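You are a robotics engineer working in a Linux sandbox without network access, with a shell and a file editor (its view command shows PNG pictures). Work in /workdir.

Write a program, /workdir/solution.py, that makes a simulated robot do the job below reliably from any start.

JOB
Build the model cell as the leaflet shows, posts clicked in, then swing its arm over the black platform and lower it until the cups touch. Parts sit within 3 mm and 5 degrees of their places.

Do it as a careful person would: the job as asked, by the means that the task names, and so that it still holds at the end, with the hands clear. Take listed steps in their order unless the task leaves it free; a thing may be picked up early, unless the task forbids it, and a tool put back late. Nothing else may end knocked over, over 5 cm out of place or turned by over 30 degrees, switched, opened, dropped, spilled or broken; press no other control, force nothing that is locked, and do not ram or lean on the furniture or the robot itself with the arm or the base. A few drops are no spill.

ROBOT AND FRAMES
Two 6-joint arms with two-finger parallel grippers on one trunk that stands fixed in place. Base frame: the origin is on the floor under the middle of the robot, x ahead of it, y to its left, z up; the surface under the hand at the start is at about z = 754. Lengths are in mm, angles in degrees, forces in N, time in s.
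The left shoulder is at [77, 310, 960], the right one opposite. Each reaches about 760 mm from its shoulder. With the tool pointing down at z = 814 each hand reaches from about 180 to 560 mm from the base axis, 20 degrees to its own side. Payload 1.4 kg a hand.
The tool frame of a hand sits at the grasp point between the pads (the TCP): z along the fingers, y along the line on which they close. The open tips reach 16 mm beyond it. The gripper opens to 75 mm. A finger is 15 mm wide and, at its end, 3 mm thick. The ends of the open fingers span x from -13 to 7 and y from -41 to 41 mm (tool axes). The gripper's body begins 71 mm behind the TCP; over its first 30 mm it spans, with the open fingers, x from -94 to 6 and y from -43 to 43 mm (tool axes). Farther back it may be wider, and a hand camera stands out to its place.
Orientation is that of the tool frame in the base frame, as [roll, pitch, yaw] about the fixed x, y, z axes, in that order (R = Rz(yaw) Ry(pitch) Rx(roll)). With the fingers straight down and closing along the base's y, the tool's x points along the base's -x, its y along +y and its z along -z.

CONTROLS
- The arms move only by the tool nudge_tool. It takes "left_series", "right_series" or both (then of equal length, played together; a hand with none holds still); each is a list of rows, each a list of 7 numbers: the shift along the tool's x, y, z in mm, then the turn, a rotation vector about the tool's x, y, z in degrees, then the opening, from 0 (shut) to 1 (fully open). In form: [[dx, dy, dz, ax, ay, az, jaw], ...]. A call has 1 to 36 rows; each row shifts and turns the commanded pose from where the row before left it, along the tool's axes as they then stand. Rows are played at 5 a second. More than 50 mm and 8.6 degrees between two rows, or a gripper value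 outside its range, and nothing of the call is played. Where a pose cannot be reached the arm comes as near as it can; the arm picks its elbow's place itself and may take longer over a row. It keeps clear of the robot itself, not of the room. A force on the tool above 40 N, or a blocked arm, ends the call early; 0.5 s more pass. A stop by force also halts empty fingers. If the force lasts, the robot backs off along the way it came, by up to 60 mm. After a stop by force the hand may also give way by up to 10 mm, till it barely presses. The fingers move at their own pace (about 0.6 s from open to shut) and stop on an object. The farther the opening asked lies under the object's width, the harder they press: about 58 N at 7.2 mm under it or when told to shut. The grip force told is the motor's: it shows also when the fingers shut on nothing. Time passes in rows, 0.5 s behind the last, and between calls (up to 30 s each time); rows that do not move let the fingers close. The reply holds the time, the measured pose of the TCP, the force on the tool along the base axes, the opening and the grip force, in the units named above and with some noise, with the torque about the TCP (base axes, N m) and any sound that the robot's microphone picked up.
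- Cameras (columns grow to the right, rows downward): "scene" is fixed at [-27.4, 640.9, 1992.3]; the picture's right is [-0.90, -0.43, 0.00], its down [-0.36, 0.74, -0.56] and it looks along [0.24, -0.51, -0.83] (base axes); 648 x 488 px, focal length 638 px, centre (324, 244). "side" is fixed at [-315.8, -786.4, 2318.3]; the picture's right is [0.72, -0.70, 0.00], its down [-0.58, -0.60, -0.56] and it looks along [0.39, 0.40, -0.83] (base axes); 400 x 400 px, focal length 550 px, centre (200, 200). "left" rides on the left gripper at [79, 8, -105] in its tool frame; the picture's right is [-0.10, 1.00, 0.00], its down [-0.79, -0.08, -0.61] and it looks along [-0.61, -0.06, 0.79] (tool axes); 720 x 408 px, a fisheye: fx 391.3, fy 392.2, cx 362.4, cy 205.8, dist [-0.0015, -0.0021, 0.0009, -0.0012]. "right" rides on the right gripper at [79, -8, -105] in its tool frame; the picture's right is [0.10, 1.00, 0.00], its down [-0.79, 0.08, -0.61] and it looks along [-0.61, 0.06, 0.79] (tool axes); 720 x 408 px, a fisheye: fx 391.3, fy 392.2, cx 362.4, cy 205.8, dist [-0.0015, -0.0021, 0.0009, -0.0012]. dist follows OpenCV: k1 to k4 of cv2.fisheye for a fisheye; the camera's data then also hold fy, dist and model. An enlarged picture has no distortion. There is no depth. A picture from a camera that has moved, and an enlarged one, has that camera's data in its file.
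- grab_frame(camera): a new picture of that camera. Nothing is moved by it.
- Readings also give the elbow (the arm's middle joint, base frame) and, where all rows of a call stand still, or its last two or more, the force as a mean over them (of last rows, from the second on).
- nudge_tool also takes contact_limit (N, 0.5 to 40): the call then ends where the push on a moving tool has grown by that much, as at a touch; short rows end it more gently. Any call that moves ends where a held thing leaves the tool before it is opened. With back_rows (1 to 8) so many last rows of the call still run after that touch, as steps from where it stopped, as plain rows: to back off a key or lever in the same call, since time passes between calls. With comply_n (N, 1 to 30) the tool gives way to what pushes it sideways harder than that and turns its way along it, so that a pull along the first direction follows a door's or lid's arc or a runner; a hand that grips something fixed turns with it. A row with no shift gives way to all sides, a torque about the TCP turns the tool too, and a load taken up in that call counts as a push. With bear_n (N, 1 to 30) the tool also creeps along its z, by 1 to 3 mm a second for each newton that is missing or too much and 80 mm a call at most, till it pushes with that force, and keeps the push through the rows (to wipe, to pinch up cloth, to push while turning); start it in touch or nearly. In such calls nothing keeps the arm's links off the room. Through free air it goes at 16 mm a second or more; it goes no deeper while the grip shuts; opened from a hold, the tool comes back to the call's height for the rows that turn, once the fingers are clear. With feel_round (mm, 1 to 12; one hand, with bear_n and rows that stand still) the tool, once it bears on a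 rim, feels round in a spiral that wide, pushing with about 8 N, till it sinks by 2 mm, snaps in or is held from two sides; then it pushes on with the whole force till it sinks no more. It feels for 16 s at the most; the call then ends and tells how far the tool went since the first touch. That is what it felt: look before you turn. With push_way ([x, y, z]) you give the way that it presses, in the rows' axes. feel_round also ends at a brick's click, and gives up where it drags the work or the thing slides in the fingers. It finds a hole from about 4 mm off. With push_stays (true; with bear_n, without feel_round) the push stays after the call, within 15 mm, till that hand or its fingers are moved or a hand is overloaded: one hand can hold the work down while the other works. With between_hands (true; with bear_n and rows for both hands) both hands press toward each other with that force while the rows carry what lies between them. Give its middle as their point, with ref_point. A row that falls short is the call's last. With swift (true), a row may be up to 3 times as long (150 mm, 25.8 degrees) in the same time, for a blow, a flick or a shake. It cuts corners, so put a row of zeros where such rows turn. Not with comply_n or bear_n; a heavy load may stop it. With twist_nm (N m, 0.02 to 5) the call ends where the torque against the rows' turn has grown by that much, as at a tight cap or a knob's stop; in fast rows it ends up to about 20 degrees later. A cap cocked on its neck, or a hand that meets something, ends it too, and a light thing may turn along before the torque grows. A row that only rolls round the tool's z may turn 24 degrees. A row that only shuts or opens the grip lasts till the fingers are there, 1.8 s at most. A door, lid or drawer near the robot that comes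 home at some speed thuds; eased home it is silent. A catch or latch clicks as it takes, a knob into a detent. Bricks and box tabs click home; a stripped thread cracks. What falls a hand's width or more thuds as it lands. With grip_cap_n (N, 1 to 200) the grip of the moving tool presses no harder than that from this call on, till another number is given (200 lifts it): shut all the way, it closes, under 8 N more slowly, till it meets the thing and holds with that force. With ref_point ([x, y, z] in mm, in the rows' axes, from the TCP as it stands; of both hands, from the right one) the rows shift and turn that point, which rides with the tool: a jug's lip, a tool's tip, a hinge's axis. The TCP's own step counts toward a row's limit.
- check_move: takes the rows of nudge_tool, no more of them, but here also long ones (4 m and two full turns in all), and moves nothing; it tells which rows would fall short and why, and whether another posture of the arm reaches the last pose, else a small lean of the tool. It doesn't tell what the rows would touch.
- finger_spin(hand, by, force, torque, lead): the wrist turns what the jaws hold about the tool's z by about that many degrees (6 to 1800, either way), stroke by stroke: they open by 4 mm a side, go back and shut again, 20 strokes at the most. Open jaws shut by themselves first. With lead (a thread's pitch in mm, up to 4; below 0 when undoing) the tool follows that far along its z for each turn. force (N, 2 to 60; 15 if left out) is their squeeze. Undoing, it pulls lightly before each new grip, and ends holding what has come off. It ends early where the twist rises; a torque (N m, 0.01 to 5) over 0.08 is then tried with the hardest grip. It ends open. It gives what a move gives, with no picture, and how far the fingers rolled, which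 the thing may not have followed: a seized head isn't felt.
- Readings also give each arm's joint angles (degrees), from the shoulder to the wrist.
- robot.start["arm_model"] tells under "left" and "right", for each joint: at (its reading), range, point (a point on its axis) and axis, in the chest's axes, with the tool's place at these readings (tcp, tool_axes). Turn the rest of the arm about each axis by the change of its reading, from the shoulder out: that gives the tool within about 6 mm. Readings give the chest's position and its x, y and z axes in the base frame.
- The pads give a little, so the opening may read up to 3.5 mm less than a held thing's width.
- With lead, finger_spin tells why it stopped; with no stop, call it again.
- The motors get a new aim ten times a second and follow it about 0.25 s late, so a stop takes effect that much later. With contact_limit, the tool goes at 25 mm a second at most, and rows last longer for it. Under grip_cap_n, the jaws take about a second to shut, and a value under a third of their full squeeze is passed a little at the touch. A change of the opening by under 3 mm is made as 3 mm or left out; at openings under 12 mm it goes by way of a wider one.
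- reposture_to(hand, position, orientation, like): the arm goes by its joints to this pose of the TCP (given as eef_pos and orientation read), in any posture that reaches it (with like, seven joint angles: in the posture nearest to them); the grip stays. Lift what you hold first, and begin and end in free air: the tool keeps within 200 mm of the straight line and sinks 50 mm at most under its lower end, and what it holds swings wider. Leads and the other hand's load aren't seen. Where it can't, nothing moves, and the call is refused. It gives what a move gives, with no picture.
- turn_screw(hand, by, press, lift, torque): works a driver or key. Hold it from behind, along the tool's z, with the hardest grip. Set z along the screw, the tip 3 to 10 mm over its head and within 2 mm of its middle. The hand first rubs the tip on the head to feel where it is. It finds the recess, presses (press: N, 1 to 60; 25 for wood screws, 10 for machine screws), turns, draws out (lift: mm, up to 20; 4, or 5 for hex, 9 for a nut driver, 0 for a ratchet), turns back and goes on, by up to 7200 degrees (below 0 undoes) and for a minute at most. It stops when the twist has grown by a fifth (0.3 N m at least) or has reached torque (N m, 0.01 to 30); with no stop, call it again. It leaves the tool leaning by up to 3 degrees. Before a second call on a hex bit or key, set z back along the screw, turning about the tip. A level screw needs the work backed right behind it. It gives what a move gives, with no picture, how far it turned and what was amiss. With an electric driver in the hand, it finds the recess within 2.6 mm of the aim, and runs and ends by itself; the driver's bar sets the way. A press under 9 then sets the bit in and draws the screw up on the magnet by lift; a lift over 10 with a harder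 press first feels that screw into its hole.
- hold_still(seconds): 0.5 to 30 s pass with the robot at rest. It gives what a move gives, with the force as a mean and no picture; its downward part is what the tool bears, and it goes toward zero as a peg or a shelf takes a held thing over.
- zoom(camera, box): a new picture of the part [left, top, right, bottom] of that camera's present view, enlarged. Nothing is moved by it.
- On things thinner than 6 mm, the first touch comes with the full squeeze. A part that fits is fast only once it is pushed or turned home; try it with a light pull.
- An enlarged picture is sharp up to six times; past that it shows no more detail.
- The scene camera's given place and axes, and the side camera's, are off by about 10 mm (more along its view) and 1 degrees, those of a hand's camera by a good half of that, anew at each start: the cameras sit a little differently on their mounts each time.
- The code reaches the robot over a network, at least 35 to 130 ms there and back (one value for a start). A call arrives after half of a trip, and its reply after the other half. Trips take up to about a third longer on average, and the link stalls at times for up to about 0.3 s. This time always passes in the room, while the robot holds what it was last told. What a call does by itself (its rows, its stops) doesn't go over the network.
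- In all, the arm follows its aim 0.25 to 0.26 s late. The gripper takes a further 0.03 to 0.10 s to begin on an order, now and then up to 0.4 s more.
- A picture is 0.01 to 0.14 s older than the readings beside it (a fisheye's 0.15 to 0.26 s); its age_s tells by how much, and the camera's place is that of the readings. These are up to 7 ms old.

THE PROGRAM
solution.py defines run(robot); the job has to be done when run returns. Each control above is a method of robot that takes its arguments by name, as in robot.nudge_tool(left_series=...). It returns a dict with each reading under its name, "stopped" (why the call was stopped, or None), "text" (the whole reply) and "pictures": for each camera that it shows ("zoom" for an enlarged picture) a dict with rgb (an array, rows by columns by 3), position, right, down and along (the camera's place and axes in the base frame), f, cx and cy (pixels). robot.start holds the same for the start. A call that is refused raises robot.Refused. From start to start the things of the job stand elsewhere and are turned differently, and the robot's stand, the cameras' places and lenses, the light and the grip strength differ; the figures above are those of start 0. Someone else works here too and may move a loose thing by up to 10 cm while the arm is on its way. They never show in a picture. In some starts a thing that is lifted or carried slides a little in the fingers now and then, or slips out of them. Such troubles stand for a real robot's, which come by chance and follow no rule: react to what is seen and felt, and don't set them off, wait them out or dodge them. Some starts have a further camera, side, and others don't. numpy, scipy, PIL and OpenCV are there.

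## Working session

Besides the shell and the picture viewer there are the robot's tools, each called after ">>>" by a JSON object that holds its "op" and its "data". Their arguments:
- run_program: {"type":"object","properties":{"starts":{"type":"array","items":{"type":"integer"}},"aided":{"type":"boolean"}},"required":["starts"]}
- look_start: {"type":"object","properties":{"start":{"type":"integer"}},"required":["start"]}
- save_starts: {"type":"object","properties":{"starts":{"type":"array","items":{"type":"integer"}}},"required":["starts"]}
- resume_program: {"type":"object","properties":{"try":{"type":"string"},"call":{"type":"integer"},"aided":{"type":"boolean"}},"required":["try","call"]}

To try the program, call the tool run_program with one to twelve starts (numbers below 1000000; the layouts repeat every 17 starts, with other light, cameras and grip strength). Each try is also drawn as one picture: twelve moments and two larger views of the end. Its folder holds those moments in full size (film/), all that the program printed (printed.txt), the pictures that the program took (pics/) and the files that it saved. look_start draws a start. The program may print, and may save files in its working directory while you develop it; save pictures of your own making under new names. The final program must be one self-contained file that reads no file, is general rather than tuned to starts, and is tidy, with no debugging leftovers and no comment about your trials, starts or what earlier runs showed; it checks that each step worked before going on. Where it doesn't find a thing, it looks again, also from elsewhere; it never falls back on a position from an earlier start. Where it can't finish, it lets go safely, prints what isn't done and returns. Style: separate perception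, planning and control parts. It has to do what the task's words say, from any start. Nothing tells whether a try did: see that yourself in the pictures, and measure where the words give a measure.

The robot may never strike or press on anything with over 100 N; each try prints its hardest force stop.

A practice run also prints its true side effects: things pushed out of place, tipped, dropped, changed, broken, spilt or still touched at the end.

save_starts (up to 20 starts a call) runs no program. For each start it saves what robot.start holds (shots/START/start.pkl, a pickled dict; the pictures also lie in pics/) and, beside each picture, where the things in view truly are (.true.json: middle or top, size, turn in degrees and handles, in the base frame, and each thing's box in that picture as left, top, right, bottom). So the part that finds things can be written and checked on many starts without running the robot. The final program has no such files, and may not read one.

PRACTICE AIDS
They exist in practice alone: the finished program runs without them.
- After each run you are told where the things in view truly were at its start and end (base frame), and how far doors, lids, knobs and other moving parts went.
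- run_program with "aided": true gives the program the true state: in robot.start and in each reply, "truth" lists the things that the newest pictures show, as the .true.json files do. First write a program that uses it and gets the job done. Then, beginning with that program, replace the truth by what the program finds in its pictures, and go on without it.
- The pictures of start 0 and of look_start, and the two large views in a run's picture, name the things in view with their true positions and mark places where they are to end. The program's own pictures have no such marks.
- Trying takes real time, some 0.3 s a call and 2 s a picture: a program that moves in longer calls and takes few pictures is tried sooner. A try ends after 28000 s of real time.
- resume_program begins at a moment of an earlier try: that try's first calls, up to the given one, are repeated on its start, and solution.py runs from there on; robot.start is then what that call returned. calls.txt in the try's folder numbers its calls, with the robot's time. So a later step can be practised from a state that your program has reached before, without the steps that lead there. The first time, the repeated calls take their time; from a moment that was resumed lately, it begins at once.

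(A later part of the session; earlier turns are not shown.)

```bash
cd /workdir && cat src/d_finding.py
```

```text
# ---------------------------------------------------------------------------------------------
# Perception: finding the things
# ---------------------------------------------------------------------------------------------

class Floor:
    """A grid of places on the table and the plate, on which pictures vote for where a thing is."""

    def __init__(self, middle, half_x, half_y, step=4.0):
        self.step = step
        xs, ys = (np.arange(-half, half + 1, step) for half in (half_x, half_y))
        self.places = np.stack(np.meshgrid(xs + middle[0], ys + middle[1], [0.0], indexing="ij"), -1)[:, :, 0]
        self.slices = {}

    def grounded(self):
        """The same grid, with heights counted from what is underfoot and not from the plate's top."""
        floor = copy(self)
        floor.places, floor.slices = self.places + ground_under(self.places)[..., None] * UP, {}
        return floor

    def share(self, view, colour, points, heading=0.0):
        """For each place, what share of these level points of a thing there shows in this colour."""
        key = (id(view), colour, points[0, 2])
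        if key not in self.slices:
            pixels = view.project(self.places + points[0, 2] * UP)
            self.slices[key] = view.sample(getattr(view.colours, colour).astype(np.float32), pixels) * view.shows(pixels)
        cells = np.round(carry(upright((0, 0, 0), heading), points)[:, :2] / self.step).astype(int)
        reach = np.abs(cells).max()
        kernel = np.zeros((2 * reach + 1, 2 * reach + 1), np.float32)
        np.add.at(kernel, tuple((cells + reach).T), 1 / len(cells))
        return cv2.filter2D(self.slices[key], -1, kernel, borderType=cv2.BORDER_CONSTANT)

    def best(self, votes, least, apart=50, headings=(0,), count=1, height=0.0):
        """The poses with the most votes, best first; votes(heading) gives them for each place."""
        scores = np.stack([votes(heading) for heading in headings])
        poses = []
        while len(poses) < count and scores.max() > least:
            k, row, column = np.unravel_index(scores.argmax(), scores.shape)
            poses.append(upright(self.places[row, column] + height * UP, headings[k]))
            scores[:, np.linalg.norm(self.places - self.places[row, column], axis=-1) < apart] = -np.inf
        return poses


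def patch(xs, ys, height, spacing=4.0):
    """Level points that fill a rectangle."""
    return box_corners(*(np.arange(low, high + 0.1, spacing) for low, high in (xs, ys)), [height])


def border(xs, ys, height):
    """Level points round a rectangle."""
    points = patch(xs, ys, height)
    return points[np.any((points == points.min(0)) | (points == points.max(0)), 1, where=[True, True, False])]


def spot_plate(views, floor, headings):
    """Roughly where the red plate lies, with its black foot and disc."""
    x0, x1, y0, y1 = PLATE
    red = border((x0 + 12, x1 - 12), (y0 + 12, y1 - 12), 0)
    around = border((x0 - 24, x1 + 24), (y0 - 24, y1 + 24), 0)
    marks = np.vstack([DISC + ring(14, 0, 24), patch((-32, 32), (-32, 32), 0, 16)])

    def votes(heading):
        return sum(floor.share(view, "red", red, heading)
                   * (floor.share(view, "bare", around, heading) + 0.5 - 0.5 * floor.share(view, "red", marks, heading))
                   for view in views)

    return floor.best(votes, 0.1, headings=headings)


def spot_cheeses(views, floor, count, height=CHEESE_HEIGHT / 2):
    """Places where a cheese may lie."""
    floor = floor.grounded()
    inside, around = np.vstack([ring(r, height, r) for r in (8, 16, 22)]), ring(44, height)
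    votes = sum(floor.share(view, "yellow", inside) * (floor.share(view, "empty", around) + 0.2)
                - 0.7 * floor.share(view, "empty", inside) for view in views)
    return floor.best(lambda _: votes, 0.3, 45, count=count, height=height)


def spot_rolled_cheeses(views, floor, count):
    """Poses in which a cheese may stand on its rim."""
    places = spot_cheeses(views, floor, min(count, 2), CHEESE_RADIUS)
    return [place @ upright((0, 0, 0), heading) for place in places for heading in range(0, 180, 30)]


def spot_platforms(views, floor, count):
    """Poses in which the platform may lie."""
    floor, top = floor.grounded(), PLATFORM_SIZE[2]
    inside, around = patch((-44, 44), (-24, 24), top), border((-60, 60), (-40, 40), top - 5)

    def votes(heading):
        return sum((floor.share(view, "black", inside, heading) * floor.share(view, "empty", around, heading)) ** 2
                   - 0.5 * floor.share(view, "empty", inside, heading) for view in views)

    return floor.best(votes, 0.25, 70, np.arange(0, 180, 10), count, top / 2)


def spot_lying_posts(views, floor, count):
    """Poses in which a post may lie: a black rod with a white cap at one end."""
    floor = floor.grounded()
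    rod, cap, beyond = (patch(xs, (0, 0), POST_RADIUS) for xs in ((-38, 50), (-60, -48), (58, 70)))
    sides = [rod + vec(0, y, 0) for y in (-16, 16)]

    def votes(heading):
        total = 0
        for view in views:
            def share(colour, points):
                return floor.share(view, colour, points, heading)

            thin = share("black", rod) - np.maximum(*(share("black", side) for side in sides))
            ends = share("white", cap) - share("red", cap) - share("black", cap) - share("black", beyond)
            total += np.maximum(thin, 0) ** 2 * (1 + 0.25 * ends) - 0.3 * share("empty", rod)
        return total

    middles = floor.best(votes, 0.4, 40, np.arange(0, 360, 6), count, POST_RADIUS)
    return [middle @ upright((0, 0, 0), turned) @ frame((-50, 0, 0)) for middle in middles for turned in (0, 180)]


def spot_posts(views, floor, count):
    """Places of upright posts: black rods under white caps."""
    def votes_of(view):
        heights = np.arange(15, POST_HEIGHT - POST_CAP, 15)
        rod = np.mean([floor.share(view, "black", ring(2, z, 8)) - floor.share(view, "black", ring(16, z, 16))
                       for z in heights], 0)
        cap = floor.share(view, "white", ring(2, POST_HEIGHT - POST_CAP / 2, 8))
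        return np.maximum(rod, 0) * (0.3 + cap)

    votes = sum(cv2.dilate(votes_of(view), np.ones((3, 3))) + votes_of(view) for view in views)
    return floor.best(lambda _: votes, 0.5, 25, count=count)


def spot_leaflet(views, floor):
    """The middle of the leaflet's lower edge, with x pointing the way that it leans."""
    half = LEAFLET_HALF
    face = [patch((x, x), (-half + 10, half - 10), z) for x, _, z in np.linspace(*LEAFLET_SLOPE, 30)[[1, 10, 19, 28]]]
    ends = [box_corners([row[0, 0]], (-half - 12, half + 12), [row[0, 2]]) for row in face]
    before = patch((-20, -8), (-half, half), TABLE_Z)

    def votes(heading):
        return sum(np.mean([floor.share(view, "white", row, heading) - floor.share(view, "bare", row, heading)
                            - 0.3 * floor.share(view, "white", end, heading) for row, end in zip(face, ends)], 0)
                   + 0.5 * (floor.share(view, "bare", before, heading) - floor.share(view, "white", before, heading))
                   for view in views)

    return floor.best(votes, 0.3, headings=np.arange(-40, 41, 4))


@dataclass(eq=False)
class Kind:
    """A kind of part: how it is found, what room it takes and how it is gripped."""
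    name: str
    spot: callable
    outline: callable
    corners: np.ndarray
    solid: Solid
    spheres: np.ndarray
    period: float  # it looks the same after a turn by this angle
    opening: float
    hold: float  # the height of the pads' middle in its own axes
    depth: float  # how far the fingertips reach below that
    lift: float
    grips: dict  # the hand's heading and lean, and how much speaks against them
    play: tuple  # how far it may turn and shift between the pads, in its own axes
    fallen: bool = False

    def resting(self, tilt=1e-3, shift=5, rise=1):
        """The information on a guess of where it rests."""
        return spread(tilt, tilt, 0.1 if self.period >= 180 else 1e-3, shift, shift, rise)

    def toppled(self, pose, **changes):
        """The same part on its side."""
        return replace(self, corners=carry(pose, self.corners), solid=placed_at(pose, [self.solid])[0],
                       spheres=np.c_[carry(pose, self.spheres[:, :3]), self.spheres[:, 3]], hold=0, fallen=True, **changes)


SLIDE = ((1, 5, 1), (2, 1, 2.5))  # so many times the play, once a part has slid


def grips_at(headings, leans, cost=0):
    return {(heading, lean): cost + 0.7 * abs(lean - 5) for heading, lean in product(headings, leans)}


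GRIPS = grips_at([0], (0, 10, -10, 20, -20, 30, 40))
CHEESE = Kind("cheese", spot_cheeses, cheese_outline, CHEESE_BODY, block((-25, 25), (-25, 25), (-15, 15), 9),
              np.c_[ring(11, 0, 6), np.full(6, 15)], period=15, opening=JAW_SPAN, hold=0, depth=12, lift=50,
              grips=GRIPS, play=((0.5, 0.3, 0.1), (3, 0.7, 3)))
POST = Kind("post", spot_posts, post_outline, POST_BODY, block((-6, 6), (-6, 6), (-PEG_LENGTH, POST_HEIGHT), 5),
            np.array([(0, 0, z, 6) for z in range(-4, 100, 10)]), period=15, opening=32, hold=POST_HEIGHT - 10,
            depth=12, lift=40, grips=grips_at([0], (0, 10, -10, 20)), play=((0.4, 1.5, 0.1), (0.1, 0.4, 2)))
PLATFORM = Kind("platform", spot_platforms, platform_outline, np.vstack(PLATFORM_BODIES), block((-48, 48), (-27, 27), (-9, 9)),
                np.c_[box_corners((-41, -14, 14, 41), (-20, 0, 20), [0]), np.full(12, 9)], period=180,
                opening=JAW_SPAN, hold=3, depth=9, lift=50, grips=GRIPS, play=((0.5, 1.5, 0.7), (2, 0.8, 2)))
ROLLED_CHEESE = CHEESE.toppled(ON_RIM, spot=spot_rolled_cheeses, outline=rolled_cheese_outline, period=180, depth=8,
                               grips=grips_at([0], (0, 15, -15, 30)) | grips_at([90], (0, 15, -15, 30), 30))
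LYING_POST = POST.toppled(LYING, spot=spot_lying_posts, outline=lying_post_outline, period=360, depth=5.5, lift=60,
                          grips=grips_at((0, 180), (0, 15, -15, 30), 200) | grips_at([180], (-20, -30)) | grips_at([0], (30, 40), 50))
# Each part of the kit in the ways that it can rest, and how many there are of it.
KIT = {(CHEESE, ROLLED_CHEESE): 3, (POST, LYING_POST): 3, (PLATFORM,): 1}


def akin(kind):
    return next(kinds for kinds in KIT if kind in kinds)


@dataclass(eq=False)
class Thing:
    kind: Kind
    pose: np.ndarray
    built: bool = False

    @property
    def place(self):
        return self.pose[:3, 3]

    @property
    def middle(self):
        return carry(self.pose, self.kind.corners.mean(0))

    @property
    def solid(self):
        return placed_at(self.pose, [self.kind.solid])[0]


def locate_camera(view, expected, covariance, obstacles):
    """Sets the view's pose by the plate and returns the fit, or None where too little of the plate is found."""
    blur = view.focal[0] * np.sqrt(covariance[:3, :3].trace() + covariance[3:, 3:].trace() / expected[2, 3] ** 2)
    view.pose = expected
    starts = [np.zeros(6)]
    if blur > 12:
        starts += [step_between(expected, inverse(plate) @ expected)
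                   for plate in spot_plate([view], Floor((0, 0), 330, 380), np.arange(-12, 13, 3))]
    reaches = [reach for reach in (30, 20, 12) if reach < 2 * blur] + [8, 5, 3, 3]
    fits = [fit_outline([view], lambda eye: plate_outline(eye, obstacles), lambda x, _: inverse(nudged(expected, x)),
                        np.linalg.inv(2 * covariance), reaches, start) for start in starts]
    fit = max(fits, key=lambda fit: fit.count)
    if fit.count < (100 if blur > 12 else 20) or fit.share < 0.4:
        return None
    view.pose = nudged(expected, fit.x)
    return fit


def measure(views, shape, guess, prior, obstacles, starts=(np.zeros(6),), noise=1.0):
    """Fits a part's outline near a guess of its pose; returns the pose and the fit."""
    def outline(eye):
        return [part_of(edge, ~obstacles.hide(carry(guess, edge.points), carry(guess, eye))) for edge in shape(eye)]

    pixels = max(view.focal[0] / norm(view.pose[:3, 3] - guess[:3, 3]) for view in views)
    widest = np.clip(2.5 * pixels * np.sqrt(np.linalg.inv(prior)[3:, 3:].diagonal().max()), 6, 40)
    reaches = [*np.geomspace(widest, 4, 4).round(), 3]
    fits = [fit_outline(views, outline, lambda x, view: inverse(view.pose) @ nudged(guess, x), prior, reaches, start, noise)
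            for start in starts]
    fit = max(fits, key=lambda fit: fit.count)
    return nudged(guess, fit.x), fit


def credit(views, thing, obstacles):
    """The share of a spotted part's outline that the views show, or 0 if none of them shows it well."""
    fits = [measure([view], thing.kind.outline, thing.pose, thing.kind.resting(), obstacles)[1]
            for view in views if view.shows(view.project(thing.middle))]
    shown = any(fit.share > 0.65 and fit.count > 30 for fit in fits)
    return shown * sum(fit.count for fit in fits) / max(sum(fit.sought for fit in fits), 1)


def cover(views, thing):
    for view in views:
        view.hide(hull_points(thing.solid._replace(radius=thing.solid.radius + 2)))


def measure_resting(views, thing, obstacles, wide):
    """A part as it now rests, or None; a wide search also tries the likeliest spots around it."""
    guesses = [thing]
    for kind in akin(thing.kind) if wide else ():
        spotted = [Thing(kind, pose) for pose in kind.spot(views, Floor(thing.middle, 160, 160), 2)]
        guesses += [guess for guess in spotted if norm((guess.middle - thing.middle)[:2]) < (20 if kind is POST else 45)]
    fits = [(guess.kind, *measure(views, guess.kind.outline, guess.pose, guess.kind.resting(), obstacles)) for guess in guesses]
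    fits.sort(key=lambda fit: -fit[2].share * fit[2].count ** 0.25 * (1.1 if fit[0] is thing.kind else 1))
    found, fit = Thing(*fits[0][:2]), fits[0][2]
    for kind, guess, _ in [other for other in fits if other[0] not in (POST, ROLLED_CHEESE) and fit.share < 0.85][:1]:
        starts = [np.r_[0, 0, 0, share * unit(views[0].pose[:3, 3] - guess[:3, 3])] for share in (0, 15, 35, 70)]
        pose, askew = measure(views, kind.outline, guess, kind.resting(0.12, 10, 15), obstacles, starts)
        if askew.share > max(fit.share + 0.15, 0.65) and carry(pose, kind.corners)[:, 2].min() > TABLE_Z - 8:
            found, fit = Thing(kind, pose), askew
    return found if fit.share > 0.55 and fit.count > 15 else None


def measure_held(view, kind, guess, obstacles):
    """Where a part sits between the pads, which may have let it slide or turn, or None."""
    pivot, axes = kind.hold * guess[:3, 2], guess[:3, :3]
    outline = post_ends if kind is POST else kind.outline
    pose, fit = measure([view], outline, guess, spread_about(pivot, axes, *kind.play), obstacles)
    if fit.weakest < 0.4:
        turns = [angle * DEG * axes[:, 1] for angle in (0, 6, -6, 12, -12, 20, -20)]
        slid = measure([view], outline, guess, spread_about(pivot, axes, *np.multiply(kind.play, SLIDE)), obstacles,
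                       [np.r_[turned, pivot - turn(turned) @ pivot] for turned in turns])
        if slid[1].count > 1.2 * fit.count + 6 and slid[1].weakest > min(fit.weakest + 0.4, 0.7):
            pose, fit = slid
    if kind is POST:
        # A post's width tells too little of its distance, so its sides only place it sideways.
        sideways = spread_about(pivot, axes, (0.4, 0.01, 0.01), (0.01, 0.4, 0.01))
        return measure([view], post_sides, pose, sideways, obstacles)[0] if fit.count > 5 else None
    return pose if fit.share > 0.25 else None


def measure_model(views, guesses, sigma):
    """The model arm's setting that fits best near one of the guesses, or None."""
    def fit_near(guess):
        fit = fit_outline(views, model_outline, lambda x, view: inverse(view.pose) @ model_pose(guess + x),
                          spread(sigma, sigma), (20, 12, 7, 4, 3))
        return fit._replace(x=guess + fit.x)

    fit = max(map(fit_near, guesses), key=lambda fit: fit.count)
    return fit.x if fit.share > 0.35 and fit.count > 30 else None


class Bench:
    """What is known of the things on the table and of the arms above it."""

    def __init__(self):
        self.things = []
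        self.fixtures = []
        self.mistaken = []
        self.vacated = []
        self.setting = FIRST_SETTING
        self.arms = []

    def standing(self, but=None, model=None):
        """All that does not make way, but for one thing; the model's solids may be given."""
        parts = [thing.solid for thing in self.things if thing is not but]
        return parts + self.fixtures + placed_at(self.chest, STAND) + (model or model_solids(self.setting))

    def solids(self, arm, but=None):
        """All that is in an arm's way or sight, but for one thing."""
        return self.standing(but) + [solid for other in self.arms if other is not arm for solid in arm_solids(other.posture)]

    def robot_solids(self):
        return placed_at(self.chest, STAND) + [solid for arm in self.arms for solid in arm_solids(arm.posture)]

    @property
    def chest(self):
        return self.arms[-1].calibration.base @ self.arms[-1].chest

    def loose(self, *kinds):
        return [thing for thing in self.things if thing.kind in kinds and not thing.built]

    def built(self, kind):
        return [thing for thing in self.things if thing.kind is kind and thing.built]

    @property
    def holes(self):
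        """The plate's holes, and those from which posts were taken."""
        return HOLES + [old.place for old in self.vacated if old.kind is POST]

    def dismiss(self, *things):
        """Takes things off the record that proved to be false, and keeps them from being spotted again."""
        self.mistaken += things
        self.things = [thing for thing in self.things if thing not in things]

    def take_stock(self, views):
        """Forgets loose parts where the views show nothing, and adds those that they show instead."""
        def gone(thing):
            points = carry(thing.pose, thing.kind.spheres[:, :3]) + np.vstack([ring(9, 0, 6), 0 * UP])[:, None]
            return any(np.mean(view.sample(view.colours.empty, pixels) * view.shows(pixels), 1).min() > 0.7
                       for view, pixels in ((view, view.project(points)) for view in views))

        self.things = [thing for thing in self.things if thing.built or not gone(thing)]
        floor = Floor(carry(self.chest, (BEAM_FRONT + 300, 0, 0)), 330, 760)
        obstacles = Obstacles(self.fixtures + model_solids(self.setting))
        for view in views:
            view.hide(box_corners((-FOOT_HALF, FOOT_HALF), (-FOOT_HALF, FOOT_HALF), (0, FOOT_Z)))
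        for thing in self.things:
            cover(views, thing)
        for kinds, count in KIT.items():
            for kind in kinds:
                parts = self.things + [arm.load for arm in self.arms if arm.load]
                self.add_spotted(views, floor, obstacles, kind, count - sum(part.kind in kinds for part in parts))

    def add_spotted(self, views, floor, obstacles, kind, wanted):
        """Puts the likeliest parts of a kind on the record, so many at most."""
        taken = [thing.place for thing in self.things + self.mistaken if thing.kind is kind]
        spotted = [Thing(kind, pose) for pose in (kind.spot(views, floor, wanted + 3) if wanted > 0 else ())
                   if all(norm(pose[:3, 3] - place) > 25 for place in taken)]
        for thing in sorted(spotted, key=lambda thing: -credit(views, thing, obstacles))[:wanted]:
            if credit(views, thing, obstacles) > (0.65 if kind.fallen else 0.45):
                self.things.append(thing)
                cover(views, thing)
```

```bash
cd /workdir && cat src/f_planning.py src/z_dev.py
```

```text
# ---------------------------------------------------------------------------------------------
# Planning: hand poses, and free ways between them
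# ---------------------------------------------------------------------------------------------

TRAVEL_MARGIN = 28.0
JOINT_MARGIN = 3 * DEG
LEAST_ELBOW = 30 * DEG  # short of this the arm is nearly stretched out
HOVER = 80.0
MODEL_OPENING = 46.0
MARKS = np.array([(0, 0, 60), (90, 0, -110), (-44, 0, -230)], float)


def grip_on(kind, lean):
    """The tool's pose in the axes of a part that it holds with this lean."""
    depth = kind.depth - 5.5 * abs(np.sin(lean * DEG))
    tip = vec(-depth * np.tan((24 - lean) * DEG), 0, kind.hold - depth)
    return hand_pose(tip, 0, lean) @ frame((0, 0, -FINGER_TIP[0][2]))


def backed_off(tool, distance):
    """The tool drawn back between straight up and its own axis, so that its camera sees where it was."""
    return shifted(tool, distance * unit(UP - tool[:3, 2]))


def looking_at(point, heading, lean, distance):
    """A tool pose whose camera sees the point above the fingertips."""
    return hand_pose(point, heading, lean) @ frame(-distance * vec(-0.45, 0, 0.89) - vec(79, 0, -105))


def link_spheres(posture):
    """The wrist's motors, the forearm and the elbow."""
    _, _, elbow, wrist, motor, _ = posture.points
    ahead = unit(wrist - elbow)
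    above = np.cross(ahead, posture.axes[2])
    spheres = [(*motor + 15 * unit(motor - posture.points[5] + posture.tool[:3, 2] * 35), 45), (*wrist, 42), (*elbow, 60)]
    return np.array(spheres + [(*elbow + k * (wrist - elbow) + 55 * (1 - k) * above, 42) for k in (0.25, 0.5, 0.75)])


class Planner:
    """Judges postures of one arm among fixed solids: with its hand as it is, or empty and opened to a width."""

    def __init__(self, arm, solids, width=None):
        self.calibration = arm.calibration
        self.things, self.ground = Obstacles(solids), Obstacles(GROUND)
        self.spheres = hand_spheres(width or max(arm.width, arm.opening))
        if arm.load and not width:
            held = arm.load.kind.spheres
            self.spheres = np.vstack([self.spheres, np.c_[carry(arm.load.pose, held[:, :3]), held[:, 3]]])
        self.limits = arm.chain.limits + [[JOINT_MARGIN], [-JOINT_MARGIN]]
        self.limits[0, 2] = LEAST_ELBOW

    def reach(self, tool, near=None):
        """The joint angles for a tool pose, or None."""
        if near is None:
            chain = self.calibration.chain
            bearing = heading_of(carry(inverse(self.calibration.base), tool[:3, 3]) - chain.points[0])
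            near = vec(bearing * chain.axes[0, 2], 35, 80, 55, 90, 0) * DEG
        angles = self.calibration.solve(tool, near)
        return angles if angles is not None and np.all((angles > self.limits[0]) & (angles < self.limits[1])) else None

    def clearance(self, angles, working=False):
        """The least gap between the arm and anything else; at work, fingertips and load may come near the ground."""
        posture = self.calibration.posture(angles)
        hand = np.c_[carry(posture.tool, self.spheres[:, :3]), self.spheres[:, 3]]
        upper_arm = Obstacles([rod(posture.points[0] - 60 * UP, posture.points[2], 48)])
        return min(self.things.gap(np.vstack([hand, link_spheres(posture)])), upper_arm.gap(hand),
                   self.ground.gap(hand[self.spheres[:, 2] < -30] if working else hand))

    def room(self, tools):
        """The least clearance at work in a row of tool poses, or None if one is out of reach."""
        angles, gaps = None, []
        for tool in tools:
            angles = self.reach(tool, angles)
            if angles is None:
                return None
            gaps.append(self.clearance(angles, working=True))
        return min(gaps)

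    def sees(self, tool, points):
        """The share of these points that the camera has in view."""
        camera = tool @ self.calibration.mount
        _, down, along = carry(inverse(camera), points).T
        return np.mean((abs(down) < 0.53 * along) & ~self.things.hide(points, camera[:3, 3]))

    def marks(self, angles):
        return carry(self.calibration.posture(angles).tool, MARKS)

    def route(self, start, goal):
        """Postures that lead from start to goal; near these two the way may be as tight as they are."""
        ends = [(self.marks(angles), self.clearance(angles)) for angles in (start, goal)]

        def spare(angles):
            marks = self.marks(angles)
            allowed = [gap - 2 + 0.2 * np.linalg.norm(marks - at, axis=1).max() for at, gap in ends]
            return self.clearance(angles) - min(TRAVEL_MARGIN, *allowed)

        def free(a, b):
            length = 1.3 * np.linalg.norm(self.marks(a) - self.marks(b), axis=1).max() + 1
            done = 0
            while done < length:
                gap = spare(a + (b - a) * done / length)
                if gap < 0:
                    return False
                done += max(gap, 8)
            return True

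        nodes, verdicts, random = [start, goal], {}, np.random.default_rng(0)
        for end in (start, goal):
            tool = self.calibration.posture(end).tool
            ways_out = (self.reach(away, end) for away in (drawn_back(tool, HOVER), shifted(tool, HOVER * UP)))
            nodes += [angles for angles in ways_out if angles is not None]
        for scatter in (0.3, 0.5, 0.8, 1.0, 1.0, 1.3, 1.3):
            marks = np.array([self.marks(angles) for angles in nodes])
            lengths = np.linalg.norm(marks[:, None] - marks, axis=-1).mean(-1) + 40
            while True:
                for (a, b), passable in verdicts.items():
                    if not passable:
                        lengths[a, b] = lengths[b, a] = 0
                distances, before = dijkstra(lengths, indices=1, return_predecessors=True)
                if np.isinf(distances[0]) or len(verdicts) > 12 * len(nodes):
                    break
                way = [0]
                while way[-1] != 1:
                    way.append(before[way[-1]])
                for a, b in zip(way, way[1:]):
                    if (a, b) not in verdicts:
                        verdicts[a, b] = free(nodes[a], nodes[b])
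                    if not verdicts[a, b]:
                        break
                else:
                    return [nodes[k] for k in way]
            for share in np.clip(random.uniform(-0.3, 1.3, 90), 0, 1):
                noise = scatter * random.normal(0, vec(16, 16, 20, 18, 12, 20) * DEG)
                angles = np.clip(start + share * (goal - start) + noise, *self.limits)
                if spare(angles) > 4:
                    nodes.append(angles)
        raise Trouble("no free way for the hand")


Choice = namedtuple("Choice", "score pose")
Transfer = namedtuple("Transfer", "score arm lean grip pose")
Handhold = namedtuple("Handhold", "score arm point grip end")


def best_turn(arm, planner, kind, pose, grip, way):
    """Of the poses that a part's symmetry allows, the one with the most room on a way and the best sight at its start."""
    choices = []
    for angle in np.arange(0, 360, kind.period):
        part = pose @ upright((0, 0, 0), angle)
        tools = way(part @ grip)
        turned = abs(wrap(heading_of(np.cross(tools[0][:3, 1], UP)) - heading_of(pose[:3, 3] - arm.foot)))
        room = planner.room(tools) if turned < 118 else None
        if room is not None and room > 2:
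            sight = planner.sees(tools[0], carry(part, kind.spheres[:, :3]))
            choices.append(Choice(30 * np.log(min(room, 30)) - turned / 10 + 80 * sight ** 2, part))
    return max(choices, key=lambda choice: choice.score, default=None)


def post_approach(outward):
    return 30 * UP + 16 * outward


def plan_put(arm, planner, kind, grip, goal, approach):
    return best_turn(arm, planner, kind, goal, grip, lambda tool: [
        tool, shifted(tool, approach), shifted(tool, kind.lift * UP)])


def plan_pick(arm, planner, thing, grip):
    return best_turn(arm, planner, thing.kind, thing.pose, grip, lambda tool: [
        backed_off(tool, HOVER), backed_off(tool, HOVER / 2), tool, shifted(tool, thing.kind.lift * UP)])


def plan_transfer(bench, thing, goal, approach):
    """Chooses the arm and the grip that suit both taking a part and, unless it is toppled, putting it at the goal."""
    kind, plans = thing.kind, []
    for arm in bench.arms:
        planner = Planner(arm, bench.standing(thing), kind.opening)
        for (heading, lean), cost in kind.grips.items():
            grip = upright((0, 0, 0), heading) @ grip_on(kind, lean)
            put = Choice(0, None) if kind.fallen else plan_put(arm, planner, kind, grip, goal, approach)
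            pick = put and plan_pick(arm, planner, thing, grip)
            if pick:
                plans.append(Transfer(pick.score + put.score - cost, arm, lean, grip, pick.pose))
    return max(plans, key=lambda plan: plan.score, default=None)


def open_spots(bench, arm):
    """Places on the bare table with room around them, those nearest to the hand first."""
    things = Obstacles(bench.solids(arm))
    spots = [carry(bench.chest, (x, y, 0)) * (1, 1, 0) + TABLE_Z * UP for x, y in product(range(280, 600, 50), range(-420, 421, 60))]
    spots = [spot for spot in spots if 220 < norm((spot - arm.foot)[:2]) < 600
             and ground_under(spot + ring(45, 0, 8)).max() < 0 and things.gap(np.r_[spot + 20 * UP, 0][None]) > 55]
    return sorted(spots, key=lambda spot: norm(spot - arm.tool[:3, 3]))


def plan_uprighting(bench, arm):
    """Where a post that is held crosswise can stand on the table while the hand turns up about its cap, and how."""
    planner = Planner(arm, bench.solids(arm), arm.width)
    pose = arm.load.pose @ LYING
    leans = np.linspace(np.arctan2(-pose[0, 2], -pose[2, 2]) / DEG, 5, 9)
    for spot, aside in product(open_spots(bench, arm), (0, 30, -30, 60, -60, 90, -90, 120, -120)):
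        post = upright(spot + PEG_LENGTH * UP, heading_of(spot - arm.foot) + aside)
        tools = [post @ hand_pose(POST.hold * UP, 0, lean) @ frame(-carry(pose, POST.hold * UP)) for lean in leans]
        if (planner.room([shifted(tools[0], 25 * UP), *tools[::2]]) or 0) > 15:
            return post, tools
    return None


def plan_laying(bench, arm):
    """A pose in the open for a toppled part that is held; a cheese is tipped so far that it falls flat."""
    planner, kind = Planner(arm, bench.solids(arm), arm.width + 16), arm.load.kind
    choices = []
    for rank, spot in enumerate(open_spots(bench, arm)[:15]):
        for heading, tilt in product(range(0, 360, 30), (50, -50) if kind is ROLLED_CHEESE else [0]):
            part = upright(spot, heading) @ frame((0, 0, 0), turn(SIDEWAYS * tilt * DEG))
            part[2, 3] += TABLE_Z + 1.5 - carry(part, kind.corners)[:, 2].min()
            tool = part @ inverse(arm.load.pose)
            points = carry(part, kind.spheres[:, :3])
            turned = abs(wrap(heading_of(np.cross(tool[:3, 1], UP)) - heading_of(spot - arm.foot)))
            if turned < 100 and ground_under(points).max() < 0 and planner.things.gap(np.c_[points, kind.spheres[:, 3]]) > 35:
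                room = planner.room([tool, drawn_back(tool, 50), shifted(tool, 40 * UP)]) or 0
                if room > 8:
                    choices.append(Choice(min(room, 25) - rank - turned / 5 - 40 * tool[2, 2], part))
    if not choices:
        raise Trouble(f"there is no room to lay the {kind.name} down")
    return max(choices, key=lambda choice: choice.score).pose


def drawn_back(tool, distance):
    return tool @ frame((0, 0, -distance))


def plan_handhold(bench, goal):
    """Chooses the grip on the model's forearm that takes it farthest towards a setting, or None."""
    settings = np.linspace(bench.setting, goal, 8)
    beyond = 8 * unit(goal - bench.setting)
    plans = []
    for arm in bench.arms:
        planners = [Planner(arm, bench.standing(model=model_solids(s)[:-1]), MODEL_OPENING) for s in settings]
        for along, heading, lean, roll in product((55, 75, 95), (0, 180), range(-30, 61, 15), (0, 25, -25, 50, -50)):
            point = ELBOW + along * FOREARM
            grip = frame(point, turn(FOREARM * roll * DEG)) @ drawn_back(hand_pose((0, 0, 0), heading, lean), 4)
            rooms = []
            for planner, setting in zip(planners, settings):
                tool = model_pose(setting) @ grip
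                room = planner.room([tool, drawn_back(tool, HOVER / 2), drawn_back(tool, HOVER)])
                if (room or 0) < 4 or planner.reach(model_pose(setting + beyond) @ grip) is None:
                    break
                rooms.append(room)
            if len(rooms) > 1:
                score = 40 * len(rooms) + 20 * np.log(min(*rooms, 15)) + along / 4 - abs(roll) / 5
                plans.append(Handhold(score, arm, point, grip, settings[len(rooms) - 1]))
    return max(plans, key=lambda plan: plan.score, default=None)




# ---- development hooks (not part of the final program) ----
import copy as _copy, time as _time, traceback as _tb, pickle as _pk, os as _os
np.set_printoptions(precision=2, suppress=True, linewidth=220)
_MOST, _TROUBLES = 460, 5
_out = open('out.txt', 'w', buffering=1); _t0 = _time.time(); _n = {'call': 0, 'fit': 0}; _rec = []
def _log(*a): print('%6.1f c%d' % (_time.time() - _t0, _n['call']), *a, file=_out)
def _kname(k): return next(n.lower() for n, v in globals().items() if v is k)
def _hl(T):
    return 'p%s h%.0f l%.0f' % (T[:3, 3].round(1), heading_of(np.cross(T[:3, 1], UP)), np.degrees(np.arctan2(T[:3, 2] @ unit(np.cross(T[:3, 1], UP)), -T[2, 2])))
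class _Spy:
    def __init__(s, r): s._r = r; s.start = r.start; _n['truth'] = r.start.get('truth'); _truth('x', UP)
    def __getattr__(s, k):
        f = getattr(s._r, k)
        if k == 'Refused': return f
        def g(**kw):
            _n['call'] in _states or _snap(); _n['call'] += 1
            if _n['call'] > _MOST or _n.get('troubles', 0) > _TROUBLES: raise RuntimeError('dev cap')
            r = f(**kw)
            for p in r.get('pictures', {}).values(): p['_call'] = _n['call']
            if r.get('truth'): _n['truth'] = r['truth']
            return r
        return g
def _wrap(owner, name, after):
    f = owner[name] if isinstance(owner, dict) else getattr(owner, name)
    def g(*a, **k):
        t = _time.time(); r = f(*a, **k); after(r, _time.time() - t, *a, **k); return r
    owner.__setitem__(name, g) if isinstance(owner, dict) else setattr(owner, name, g)
_vi = View.__init__
def _view_init(s, p): _vi(s, p); s.picture = p
View.__init__ = _view_init
def _after_play(r, t, arm, poses, rest=2, **o):
    e = step_between(arm.aim, arm.reading)
    extra = [l[:130] for l in arm.reply['text'].splitlines() if not l.startswith(('left_', 'right_', 'chest', 'time_s', 'left joints', 'right joints'))]
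    _log('   play', arm.side[0], len(poses), o or '', _hl(arm.tool), 'err', e[3:].round(1), 'r%.1f' % (norm(e[:3]) / DEG), 'F', arm.force.round(0), 'w', arm.width, *extra)
    _rec.append(dict(what='play', call=_n['call'], side=arm.side, aim=arm.aim, angles=arm.angles, reply={k: v for k, v in arm.reply.items() if k.startswith(arm.side)}))
_wrap(Arm, 'play', _after_play)
def _draw(view, edges, pose):
    im = np.ascontiguousarray(cv2.resize(view.picture['rgb'], None, fx=2, fy=2, interpolation=cv2.INTER_CUBIC)); tc = inverse(view.pose) @ pose
    for e in edges:
        l = carry(tc, e.points); px = view.pixels(l)
        for p in px[view.shows(px) & (l[:, 2] > 0)]: cv2.circle(im, tuple(np.round((p * 2 - .5) * 8).astype(int).tolist()), 8, (0, 255, 0), -1, cv2.LINE_AA, 3)
    return im
def _after_locate(r, t, view, expected, cov, obstacles):
    view.plate = plate_outline(view.pose[:3, 3], obstacles) if r else []
    d = (view.pose @ frame((0, 0, 130)))[:3, 3] - (expected @ frame((0, 0, 130)))[:3, 3]
    _log('  plate', 'sh %.2f n %d rot %s tcp %s' % (r.share, r.count, (r.x[:3] / DEG).round(2), d.round(1)) if r else None)
    _rec.append(dict(what='plate', call=_n['call'], pose=view.pose, expected=expected, cov=cov, obstacles=vars(obstacles)))
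_wrap(globals(), 'locate_camera', _after_locate)
def _truth(name, place):
    T = _n.get('truth') or []; T = T['things'] if isinstance(T, dict) else T
    for t in T:
        if t['name'] == 'model arm turret': _n['pivot'] = vec(*t['pivot'][:2], 754)
    if 'pivot' not in _n: return ''
    near = [(np.array(t['centre']) - _n['pivot'] - (55 * UP - 1 if name == 'post' else 0) * UP, t.get('yaw')) for t in T if name.split()[-1] in t['name']]
    return 'TRUE %s %s' % min(near, key=lambda p: norm(p[0] - place)) if near else ''
def _after_measure(r, t, views, shape, guess, prior, obstacles, *a, **k):
    _n.setdefault('fits', []).append(r)
_wrap(globals(), 'measure', _after_measure)
def _report(what, pose, views, kind, guess, obstacles, **more):
    fits, _n['fits'] = _n['fits'], []; v = views[-1]; shown = pose if pose is not None else fits[0][0]
    _log('  ' + what, _kname(kind), pose is not None and pose[:3, 3].round(1), 'h%.0f' % heading_of(shown[:, 0]), 'tilt', (shown[:2, 2] / DEG).round(1), 'd', (step_between(guess, shown) / [DEG, DEG, DEG, 1, 1, 1]).round(1),
         *['%s%.2f/%d' % ('*' * (p is pose), f.share, f.count) for p, f in sorted(fits, key=lambda x: -x[1].share)[:3]], _truth(kind.name, shown[:3, 3]))
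    _rec.append(dict(what=what, call=_n['call'], kind=_kname(kind), calls=[x.picture.get('_call') for x in views], poses=[x.pose for x in views], guess=guess, result=pose, obstacles=vars(obstacles), hidden=[np.packbits(x.hidden) for x in views], **more))
    edges = [e._replace(points=carry(shown, e.points)) for e in kind.outline(carry(inverse(shown), v.pose[:3, 3]))] + getattr(v, 'plate', [])
    cv2.imwrite('fit_%03d.jpg' % _n['call'], _draw(v, edges, np.eye(4))[..., ::-1], [1, 80])
_wrap(globals(), 'measure_resting', lambda r, t, views, thing, ob, wide: _report('resting', r and r.pose, views, (r or thing).kind, thing.pose, ob, wide=wide))
_wrap(globals(), 'measure_held', lambda r, t, view, kind, guess, ob: _report('held', r, [view], kind, guess, ob))
_wrap(Planner, 'route', lambda r, t, s, a, b: _log('  route', len(r), 'clear %.0f..%.0f' % (s.clearance(a), s.clearance(b)), 'q', (b / DEG).round(), 't%.1f' % t))
_wrap(globals(), 'plan_transfer', lambda r, t, s, th, *a: _log(' plan', _kname(th.kind), th.place.round(), r and (round(r.score), r.arm.side, r.lean, round(heading_of(r.pose[:, 0]))), 't%.1f' % t))
_wrap(globals(), 'plan_handhold', lambda r, t, b, goal: _log(' handhold', goal, r and (round(r.score), r.arm.side, r.point.round(), _hl(r.grip), r.grip[2, 1].round(2), r.end), 't%.1f' % t))
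def _after_model(r, t, views, guesses, sigma):
    _log('  model', r, 'guesses', len(guesses), guesses[0], 't%.1f' % t); v = views[-1]; pose = model_pose(guesses[0] if r is None else r)
    edges = [e._replace(points=carry(pose, e.points)) for e in model_outline(carry(inverse(pose), v.pose[:3, 3]))] + getattr(v, 'plate', [])
    cv2.imwrite('fit_%03d.jpg' % _n['call'], _draw(v, edges, np.eye(4))[..., ::-1], [1, 80])
_wrap(globals(), 'measure_model', _after_model)
_wrap(globals(), 'model_setting', lambda r, *a: _log('  setting', r))
_wrap(Bench, 'take_stock', lambda r, t, s, v: _n.__setitem__('fits', []) or _log(' stock', [(_kname(x.kind)[:2], *x.place[:2].round().tolist()) for x in s.things if not x.built], 't%.1f' % t))
_ti = Trouble.__init__
def _trouble(s, *a): _ti(s, *a); _n['troubles'] = _n.get('troubles', 0) + 1; _log('TROUBLE', type(s).__name__, *a); print('c%d' % _n['call'], *a)
Trouble.__init__ = _trouble
_states = {}
def _plain(o):
    if isinstance(o, _Spy): return ('robot',)
    if isinstance(o, Kind): return ('kind', _kname(o))
    if isinstance(o, tuple) and hasattr(o, '_fields'): return ('nt', type(o).__name__, [_plain(x) for x in o])
    if isinstance(o, Job): o = _copy.copy(o); del o.arms
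    if type(o).__name__ in ('Job', 'Arm', 'Chain', 'Calibration', 'Bench', 'Thing', 'Load'):
        return ('obj', type(o).__name__, {k: _plain({a: b for a, b in v.items() if a != 'pictures'} if k == 'reply' else v) for k, v in vars(o).items()})
    if isinstance(o, (list, tuple)): return (type(o).__name__, [_plain(x) for x in o])
    if isinstance(o, dict): return ('dict', {k: _plain(v) for k, v in o.items()})
    return ('raw', o.copy() if isinstance(o, np.ndarray) else o)
def _alive(p, robot):
    t = p[0]
    if t == 'robot': return robot
    if t == 'kind': return globals()[p[1].upper().replace(' ', '_')]
    if t == 'nt': return globals()[p[1]](*[_alive(x, robot) for x in p[2]])
    if t == 'obj':
        o = object.__new__(globals()[p[1]]); vars(o).update({k: _alive(v, robot) for k, v in p[2].items()})
        if p[1] == 'Job': o.arms = o.bench.arms
        return o
    if t in ('list', 'tuple'): return {'list': list, 'tuple': tuple}[t](_alive(x, robot) for x in p[1])
    if t == 'dict': return {k: _alive(v, robot) for k, v in p[1].items()}
    return p[1]
_wrap(Job, '__init__', lambda r, t, s, robot: _n.__setitem__('job', s))
def _snap(*a, **k): _states[_n['call']] = _pk.dumps(_plain(_n['job']))
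_pl = Arm.play
def _play(s, *a, **k): _snap(); return _pl(s, *a, **k)
Arm.play = _play
_run = run
def run(robot):
    robot = _Spy(robot)
    try:
        if '_STATE' in globals():
            _n['call'] = _CALL; _n['job'] = _alive(_pk.loads(_STATE), robot); experiment(_n['job'])
        elif 'experiment' in globals(): experiment(Job(robot))
        else: _run(robot)
    except Exception as e: _log('CRASH', repr(e), '' if 'dev cap' in repr(e) else _tb.format_exc()[-900:]); print('CRASH', repr(e))
    _snap(); _log('end'); _pk.dump(_rec, open('rec.pkl', 'wb')); _pk.dump(_states, open('states.pkl', 'wb'))
```

```bash
cd /workdir && cat src/a_geometry.py src/b_parts.py
```

```text
"""Builds the model cell: cheeses on the disc, posts round them, platform in its corners, arm swung and lowered.

Lengths are in mm. Places are given in the cell's frame: its origin lies on the red plate under the
turret's axis, z points up, and the disc lies towards -x and +y. The arms' readings are some degrees
off, so every picture of the plate also calibrates the arm that carries the camera.
"""
import re
from collections import namedtuple
from contextlib import suppress
from copy import copy
from dataclasses import dataclass, replace
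from functools import cached_property
from itertools import product

import cv2
import numpy as np
from scipy.sparse.csgraph import dijkstra
from scipy.spatial.transform import Rotation


class Trouble(Exception):
    """A step that cannot be completed."""


# ---------------------------------------------------------------------------------------------
# Geometry
# ---------------------------------------------------------------------------------------------

UP = np.array([0.0, 0.0, 1.0])
DEG = np.pi / 180


def vec(*values):
    return np.array(values, float)


def norm(v):
    return float(np.linalg.norm(v))


def unit(v):
    return v / np.maximum(np.linalg.norm(v, axis=-1, keepdims=True), 1e-12)


def level(heading):
    """The horizontal unit vector at a heading in degrees."""
    return vec(np.cos(heading * DEG), np.sin(heading * DEG), 0)


def heading_of(v):
    return float(np.arctan2(v[1], v[0]) / DEG)


def wrap(angle, period=360.0):
    return (angle + period / 2) % period - period / 2


def ramp(x, zero, one):
    return np.clip((x - zero) / (one - zero), 0, 1)


def turn(rotation_vector):
    return cv2.Rodrigues(np.asarray(rotation_vector, float))[0]


def turn_vector(rotation):
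    return Rotation.from_matrix(rotation).as_rotvec()


def frame(position=(0, 0, 0), rotation=None):
    pose = np.eye(4)
    pose[:3, 3] = position
    if rotation is not None:
        pose[:3, :3] = rotation
    return pose


def upright(position, heading=0.0):
    return frame(position, turn(UP * heading * DEG))


def inverse(pose):
    return frame(-pose[:3, :3].T @ pose[:3, 3], pose[:3, :3].T)


def carry(pose, points):
    return np.asarray(points, float) @ pose[:3, :3].T + pose[:3, 3]


def nudged(pose, step):
    """The pose turned about its own origin by step[:3] and shifted by step[3:], in the outer axes."""
    return frame(pose[:3, 3] + step[3:], turn(step[:3]) @ pose[:3, :3])


def shifted(pose, shift):
    return frame(pose[:3, 3] + shift, pose[:3, :3])


def step_between(start, end):
    """The step with which nudged() takes start to end."""
    return np.r_[turn_vector(end[:3, :3] @ start[:3, :3].T), end[:3, 3] - start[:3, 3]]


def poses_between(start, end, shift, angle):
    """Poses on the straight way, at most shift mm and angle degrees apart, without the start."""
    step = step_between(start, end)
    count = int(np.ceil(max(norm(step[3:]) / shift, norm(step[:3]) / (angle * DEG), 1e-9)))
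    return [nudged(start, step * k / count) for k in range(1, count + 1)]


def ring(radius, height, count=72):
    angles = np.linspace(0, 2 * np.pi, count, endpoint=False)
    return np.c_[radius * np.cos(angles), radius * np.sin(angles), np.full(count, height)]


def box_corners(xs, ys, zs):
    return np.array(list(product(xs, ys, zs)), float)


def hand_pose(point, heading, lean):
    """A tool pose: fingers down, camera looking along the heading, fingertips leaning forward."""
    return frame(point, turn(UP * heading * DEG) @ turn([0, -lean * DEG, 0]) @ np.diag([-1.0, 1.0, -1.0]))


def spread(*sigmas):
    """The information matrix of independent values with these standard deviations."""
    return np.diag(1 / np.array(sigmas, float) ** 2)


def spread_about(point, axes, turns, shifts):
    """The information on a step of nudged() for a body that turns about a point (from its origin) and shifts along axes."""
    slopes = np.kron(np.eye(2), axes)
    slopes[3:, :3] = np.cross(axes.T, -point).T
    return np.linalg.inv(slopes @ np.diag(np.r_[np.multiply(turns, DEG), shifts] ** 2) @ slopes.T)


# A box with these half sizes, grown all round by the radius.
Solid = namedtuple("Solid", "pose half radius")


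def rod(start, end, radius):
    along = unit(end - start)
    across = np.linalg.svd(along[None])[2][1]
    axes = np.stack([across, np.cross(along, across), along], 1)
    return Solid(frame((start + end) / 2, axes), vec(0, 0, norm(end - start) / 2), radius)


def block(xs, ys, zs, radius=0.0):
    """A box with these bounds, its edges rounded by the radius."""
    low, high = np.array([xs, ys, zs], float).T
    return Solid(frame((low + high) / 2), (high - low) / 2 - radius, radius)


def hull_points(solid):
    """Points whose convex hull is the solid."""
    ball = np.vstack([ring(np.cos(angle), np.sin(angle), 8) for angle in (-1.2, -0.4, 0.4, 1.2)])
    return carry(solid.pose, (box_corners(*zip(-solid.half, solid.half))[:, None] + solid.radius * ball).reshape(-1, 3))


def placed_at(pose, solids):
    return [solid._replace(pose=pose @ solid.pose) for solid in solids]


class Obstacles:
    """Some solids, for asking what they are near to and what they hide."""

    def __init__(self, solids):
        inverses = np.array([inverse(solid.pose) for solid in solids])
        self.rotations, self.shifts = inverses[:, :3, :3].reshape(-1, 3).T, inverses[:, :3, 3]
        self.halves = np.array([solid.half for solid in solids])
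        self.radii = np.array([solid.radius for solid in solids])

    def local(self, points):
        return (points @ self.rotations).reshape(len(points), len(self.radii), 3) + self.shifts

    def gap(self, spheres):
        """The least distance to any of these spheres, given as rows of x, y, z and radius."""
        beyond = np.abs(self.local(spheres[:, :3])) - self.halves
        outside = np.maximum(beyond, 0)
        distances = np.sqrt(np.einsum("ijk,ijk->ij", outside, outside)) + np.minimum(beyond.max(-1), 0)
        return float((distances - self.radii - spheres[:, 3:]).min())

    def hide(self, points, eye):
        """Which of the points cannot be seen from the eye."""
        starts = self.local(points + 1.5 * unit(eye - points))
        ways = self.local(eye[None]) - starts + 1e-9
        bounds = np.sign(ways) * (self.halves + self.radii[:, None])
        enter, leave = ((-bounds - starts) / ways).max(-1), ((bounds - starts) / ways).min(-1)
        return np.any((enter < leave) & (enter < 1) & (leave > 0), 1)


# ---------------------------------------------------------------------------------------------
# The kit's and the hand's dimensions
# ---------------------------------------------------------------------------------------------

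TABLE_Z = -14.0
PLATE = (-154.8, 65.0, -194.8, 184.8)
FOOT_HALF, FOOT_Z = 44.9, 4.0
DISC, DISC_RADIUS = vec(-75, 120, 0), 26.0
HOLE_HEADINGS, HOLE_CIRCLE, HOLE_RADIUS = (0, 120, 240), 33.2, 4.3
HOLES = [DISC + HOLE_CIRCLE * level(heading) for heading in HOLE_HEADINGS]
NEST_HEADING = -127.9
NEST = 150 * level(NEST_HEADING)

CHEESE_HEIGHT, CHEESE_RADIUS, CHEESE_FACE_RADIUS = 30.0, 25.7, 23.0
POST_RADIUS, POST_HEIGHT, POST_CAP, PEG_LENGTH = 5.85, 117.0, 19.4, 10.0
PLATFORM_SIZE = vec(96, 54, 18)
LEAFLET_HALF, LEAFLET_SLOPE = 210.0, (vec(0, 0, TABLE_Z), vec(134, 0, 251))

# The model arm's setting is its swing and its rise in degrees, both counted from where it is to end.
# Its joints are given in its own axes (outward, sideways, up) as the leaflet's first picture shows it.
SWING, RISE = 0, 1
FIRST_SETTING = vec(70, 35)
SHOULDER, ELBOW, WRIST, CUPS = vec(14, 0, 64), vec(4.1, 0, 196.6), vec(120.4, 0, 148.3), vec(151.5, 0, 103.8)
SIDEWAYS, FOREARM = vec(0, 1, 0), unit(WRIST - ELBOW)

JAW_SPAN = 75.0
FINGER_REACH = 16.0
# One finger as its camera sees it, in the tool's axes with y counted from its pad: tip, outer and inner edge.
FINGER_TIP = [vec(5.3, 0, 15.4), vec(6.7, 1.2, 13.5)]
FINGER_OUTER = [vec(5.9, 3.2, 13.9), vec(6.2, 7.5, -12.1), vec(8.6, 22.7, -55.3)]
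FINGER_INNER = [FINGER_TIP[0], vec(-5.5, 0.1, 15.7), vec(-18.9, 0.2, 1), vec(-46, 1.8, -30.4), vec(-62.1, 3.8, -43)]

CHEESE_BODY = np.vstack([
    ring(CHEESE_RADIUS - (CHEESE_RADIUS - CHEESE_FACE_RADIUS) * s * s, s * (CHEESE_HEIGHT / 2 + 0.15))
    for s in np.linspace(-1, 1, 9)])
# Toppled parts have their own axes: z up, x along the part (from a post's cap to its peg), the origin where it is gripped.
ON_RIM = frame((0, 0, 0), turn([0, -90 * DEG, 0]))
LYING = shifted(ON_RIM, vec(105, 0, 0))
POST_BODY = np.vstack([ring(POST_RADIUS, 0), ring(POST_RADIUS, POST_HEIGHT)])
PLATFORM_BODIES = [box_corners((-48, 48), (-27, 27), (3.5, 9))] + [
    box_corners((x - 8, x + 8), (-27, 27), (-9, 3.5)) for x in (-40, 0, 40)]


def ground_under(places):
    x, y = places[..., 0], places[..., 1]
    return np.where((PLATE[0] < x) & (x < PLATE[1]) & (PLATE[2] < y) & (y < PLATE[3]), 0.0, TABLE_Z)


def cone(start, end, first_radius, last_radius):
    pose, (_, _, half), _ = rod(start, end, 0)
    return carry(pose, np.vstack([ring(first_radius, -half, 36), ring(last_radius, half, 36)]))


MODEL_LINKS = [cone(SHOULDER, ELBOW, 12.7, 11.8), cone(ELBOW, WRIST, 12.5, 8.5),
               cone(WRIST - 9.7 * SIDEWAYS, WRIST + 9.7 * SIDEWAYS, 13.2, 13.2)]
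MODEL_CUPS = [cone(CUPS + y * SIDEWAYS + vec(-2.8, 0, 3.9), CUPS + y * SIDEWAYS, 6.6, 6.6) for y in (-19, 19)]


def model_pose(setting):
    """The pose of the model arm's own axes."""
    hinge = frame(SHOULDER, turn(SIDEWAYS * (FIRST_SETTING[RISE] - setting[RISE]) * DEG)) @ frame(-SHOULDER)
    return upright((0, 0, 0), NEST_HEADING + setting[SWING]) @ hinge


def model_setting(point, place):
    """The setting at which a point in the model arm's plane is at this place."""
    rise = np.arctan2(place[2] - SHOULDER[2], norm(place[:2]) - SHOULDER[0]) - np.arctan2(*(point - SHOULDER)[::-2])
    return vec(wrap(heading_of(place) - NEST_HEADING), FIRST_SETTING[RISE] + rise / DEG)


def model_solids(setting):
    """The room that the model takes; its forearm comes last."""
    on_turret = [block((-34, 34), (-34, 34), (0, 45), 15), rod(SHOULDER - 14 * SIDEWAYS, SHOULDER + 22 * SIDEWAYS, 25),
                 block((-58, -10), (-28, 28), (40, 98), 5)]
    bar = CUPS + vec(-8, 0, 12)
    on_arm = [rod(SHOULDER, ELBOW, 15), rod(ELBOW - 8 * SIDEWAYS, ELBOW + 8 * SIDEWAYS, 23),
              rod(ELBOW - 28 * FOREARM, ELBOW + 22 * FOREARM, 19), rod(WRIST, (WRIST + CUPS) / 2, 9),
              rod(bar - 20 * SIDEWAYS, bar + 20 * SIDEWAYS, 20), rod(WRIST - 6 * SIDEWAYS, WRIST + 6 * SIDEWAYS, 15),
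              rod(ELBOW, WRIST, 12)]
    return placed_at(model_pose((setting[SWING], FIRST_SETTING[RISE])), on_turret) + placed_at(model_pose(setting), on_arm)


def leaflet_solid(pose):
    foot, top = LEAFLET_SLOPE
    slope = unit(top - foot)
    sheet = block((0, norm(top - foot)), (-LEAFLET_HALF, LEAFLET_HALF), (-40, 0))
    return placed_at(pose @ frame(foot, np.stack([slope, vec(0, 1, 0), np.cross(slope, (0, 1, 0))], 1)), [sheet])[0]


GROUND = [block((-1500, 1500), (-1500, 1500), (-300, TABLE_Z)), block(PLATE[:2], PLATE[2:], (-100, 0))]
RACK = block((-20, 20), (-30, 30), (-40, 0))
# The beam and the pole of the robot's stand, from the middle of its chest.
BEAM_FRONT = 168.0
STAND = [block((-130, BEAM_FRONT), (-430, 430), (-167, -107)), rod(vec(-60, 0, -110), vec(-60, 0, 800), 45)]


def arm_solids(posture):
    """A whole arm, as an obstacle for the other."""
    tool, _, points = posture
    return [rod(points[0], points[2], 55), rod(points[2], points[3], 65), rod(points[4], carry(tool, (-40, 0, -40)), 70),
            rod(carry(tool, (0, 0, -120)), carry(tool, (87, 0, -115)), 26)]


def hand_spheres(width):
    """The hand with its fingers this far apart, as rows of x, y, z and radius in the tool's axes."""
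    finger = [(x, thick / 2, z, thick / 2) for z, thick, xs in (
        (13, 5, (4, -4)), (2, 7, (3, -8, -19)), (-12, 9, (2, -15, -32)), (-25, 14, (0, -20, -45)),
        (-40, 19, (-2, -25, -50, -70)), (-55, 24, (-5, -30, -55, -85)), (-70, 24, (-5, -35))) for x in xs]
    spheres = [(x, sign * (y + width / 2), z, radius) for x, y, z, radius in finger for sign in (1, -1)]
    spheres += [(x, y, -86, 17) for x in (-10, -44, -78) for y in (-28, 0, 28)]
    spheres += [(x, y, -77, 8) for x in (0, -88) for y in (-37, 37)]
    spheres += [(-44, 0, z, 31) for z in (-115, -145, -175, -205)] + [(-82, 0, -108, 17)]
    spheres += [(87, 0, -115, 26), (55, 0, -121, 11), (30, 0, -124, 11), (5, 0, -127, 11)]
    return np.array(spheres, float)
```

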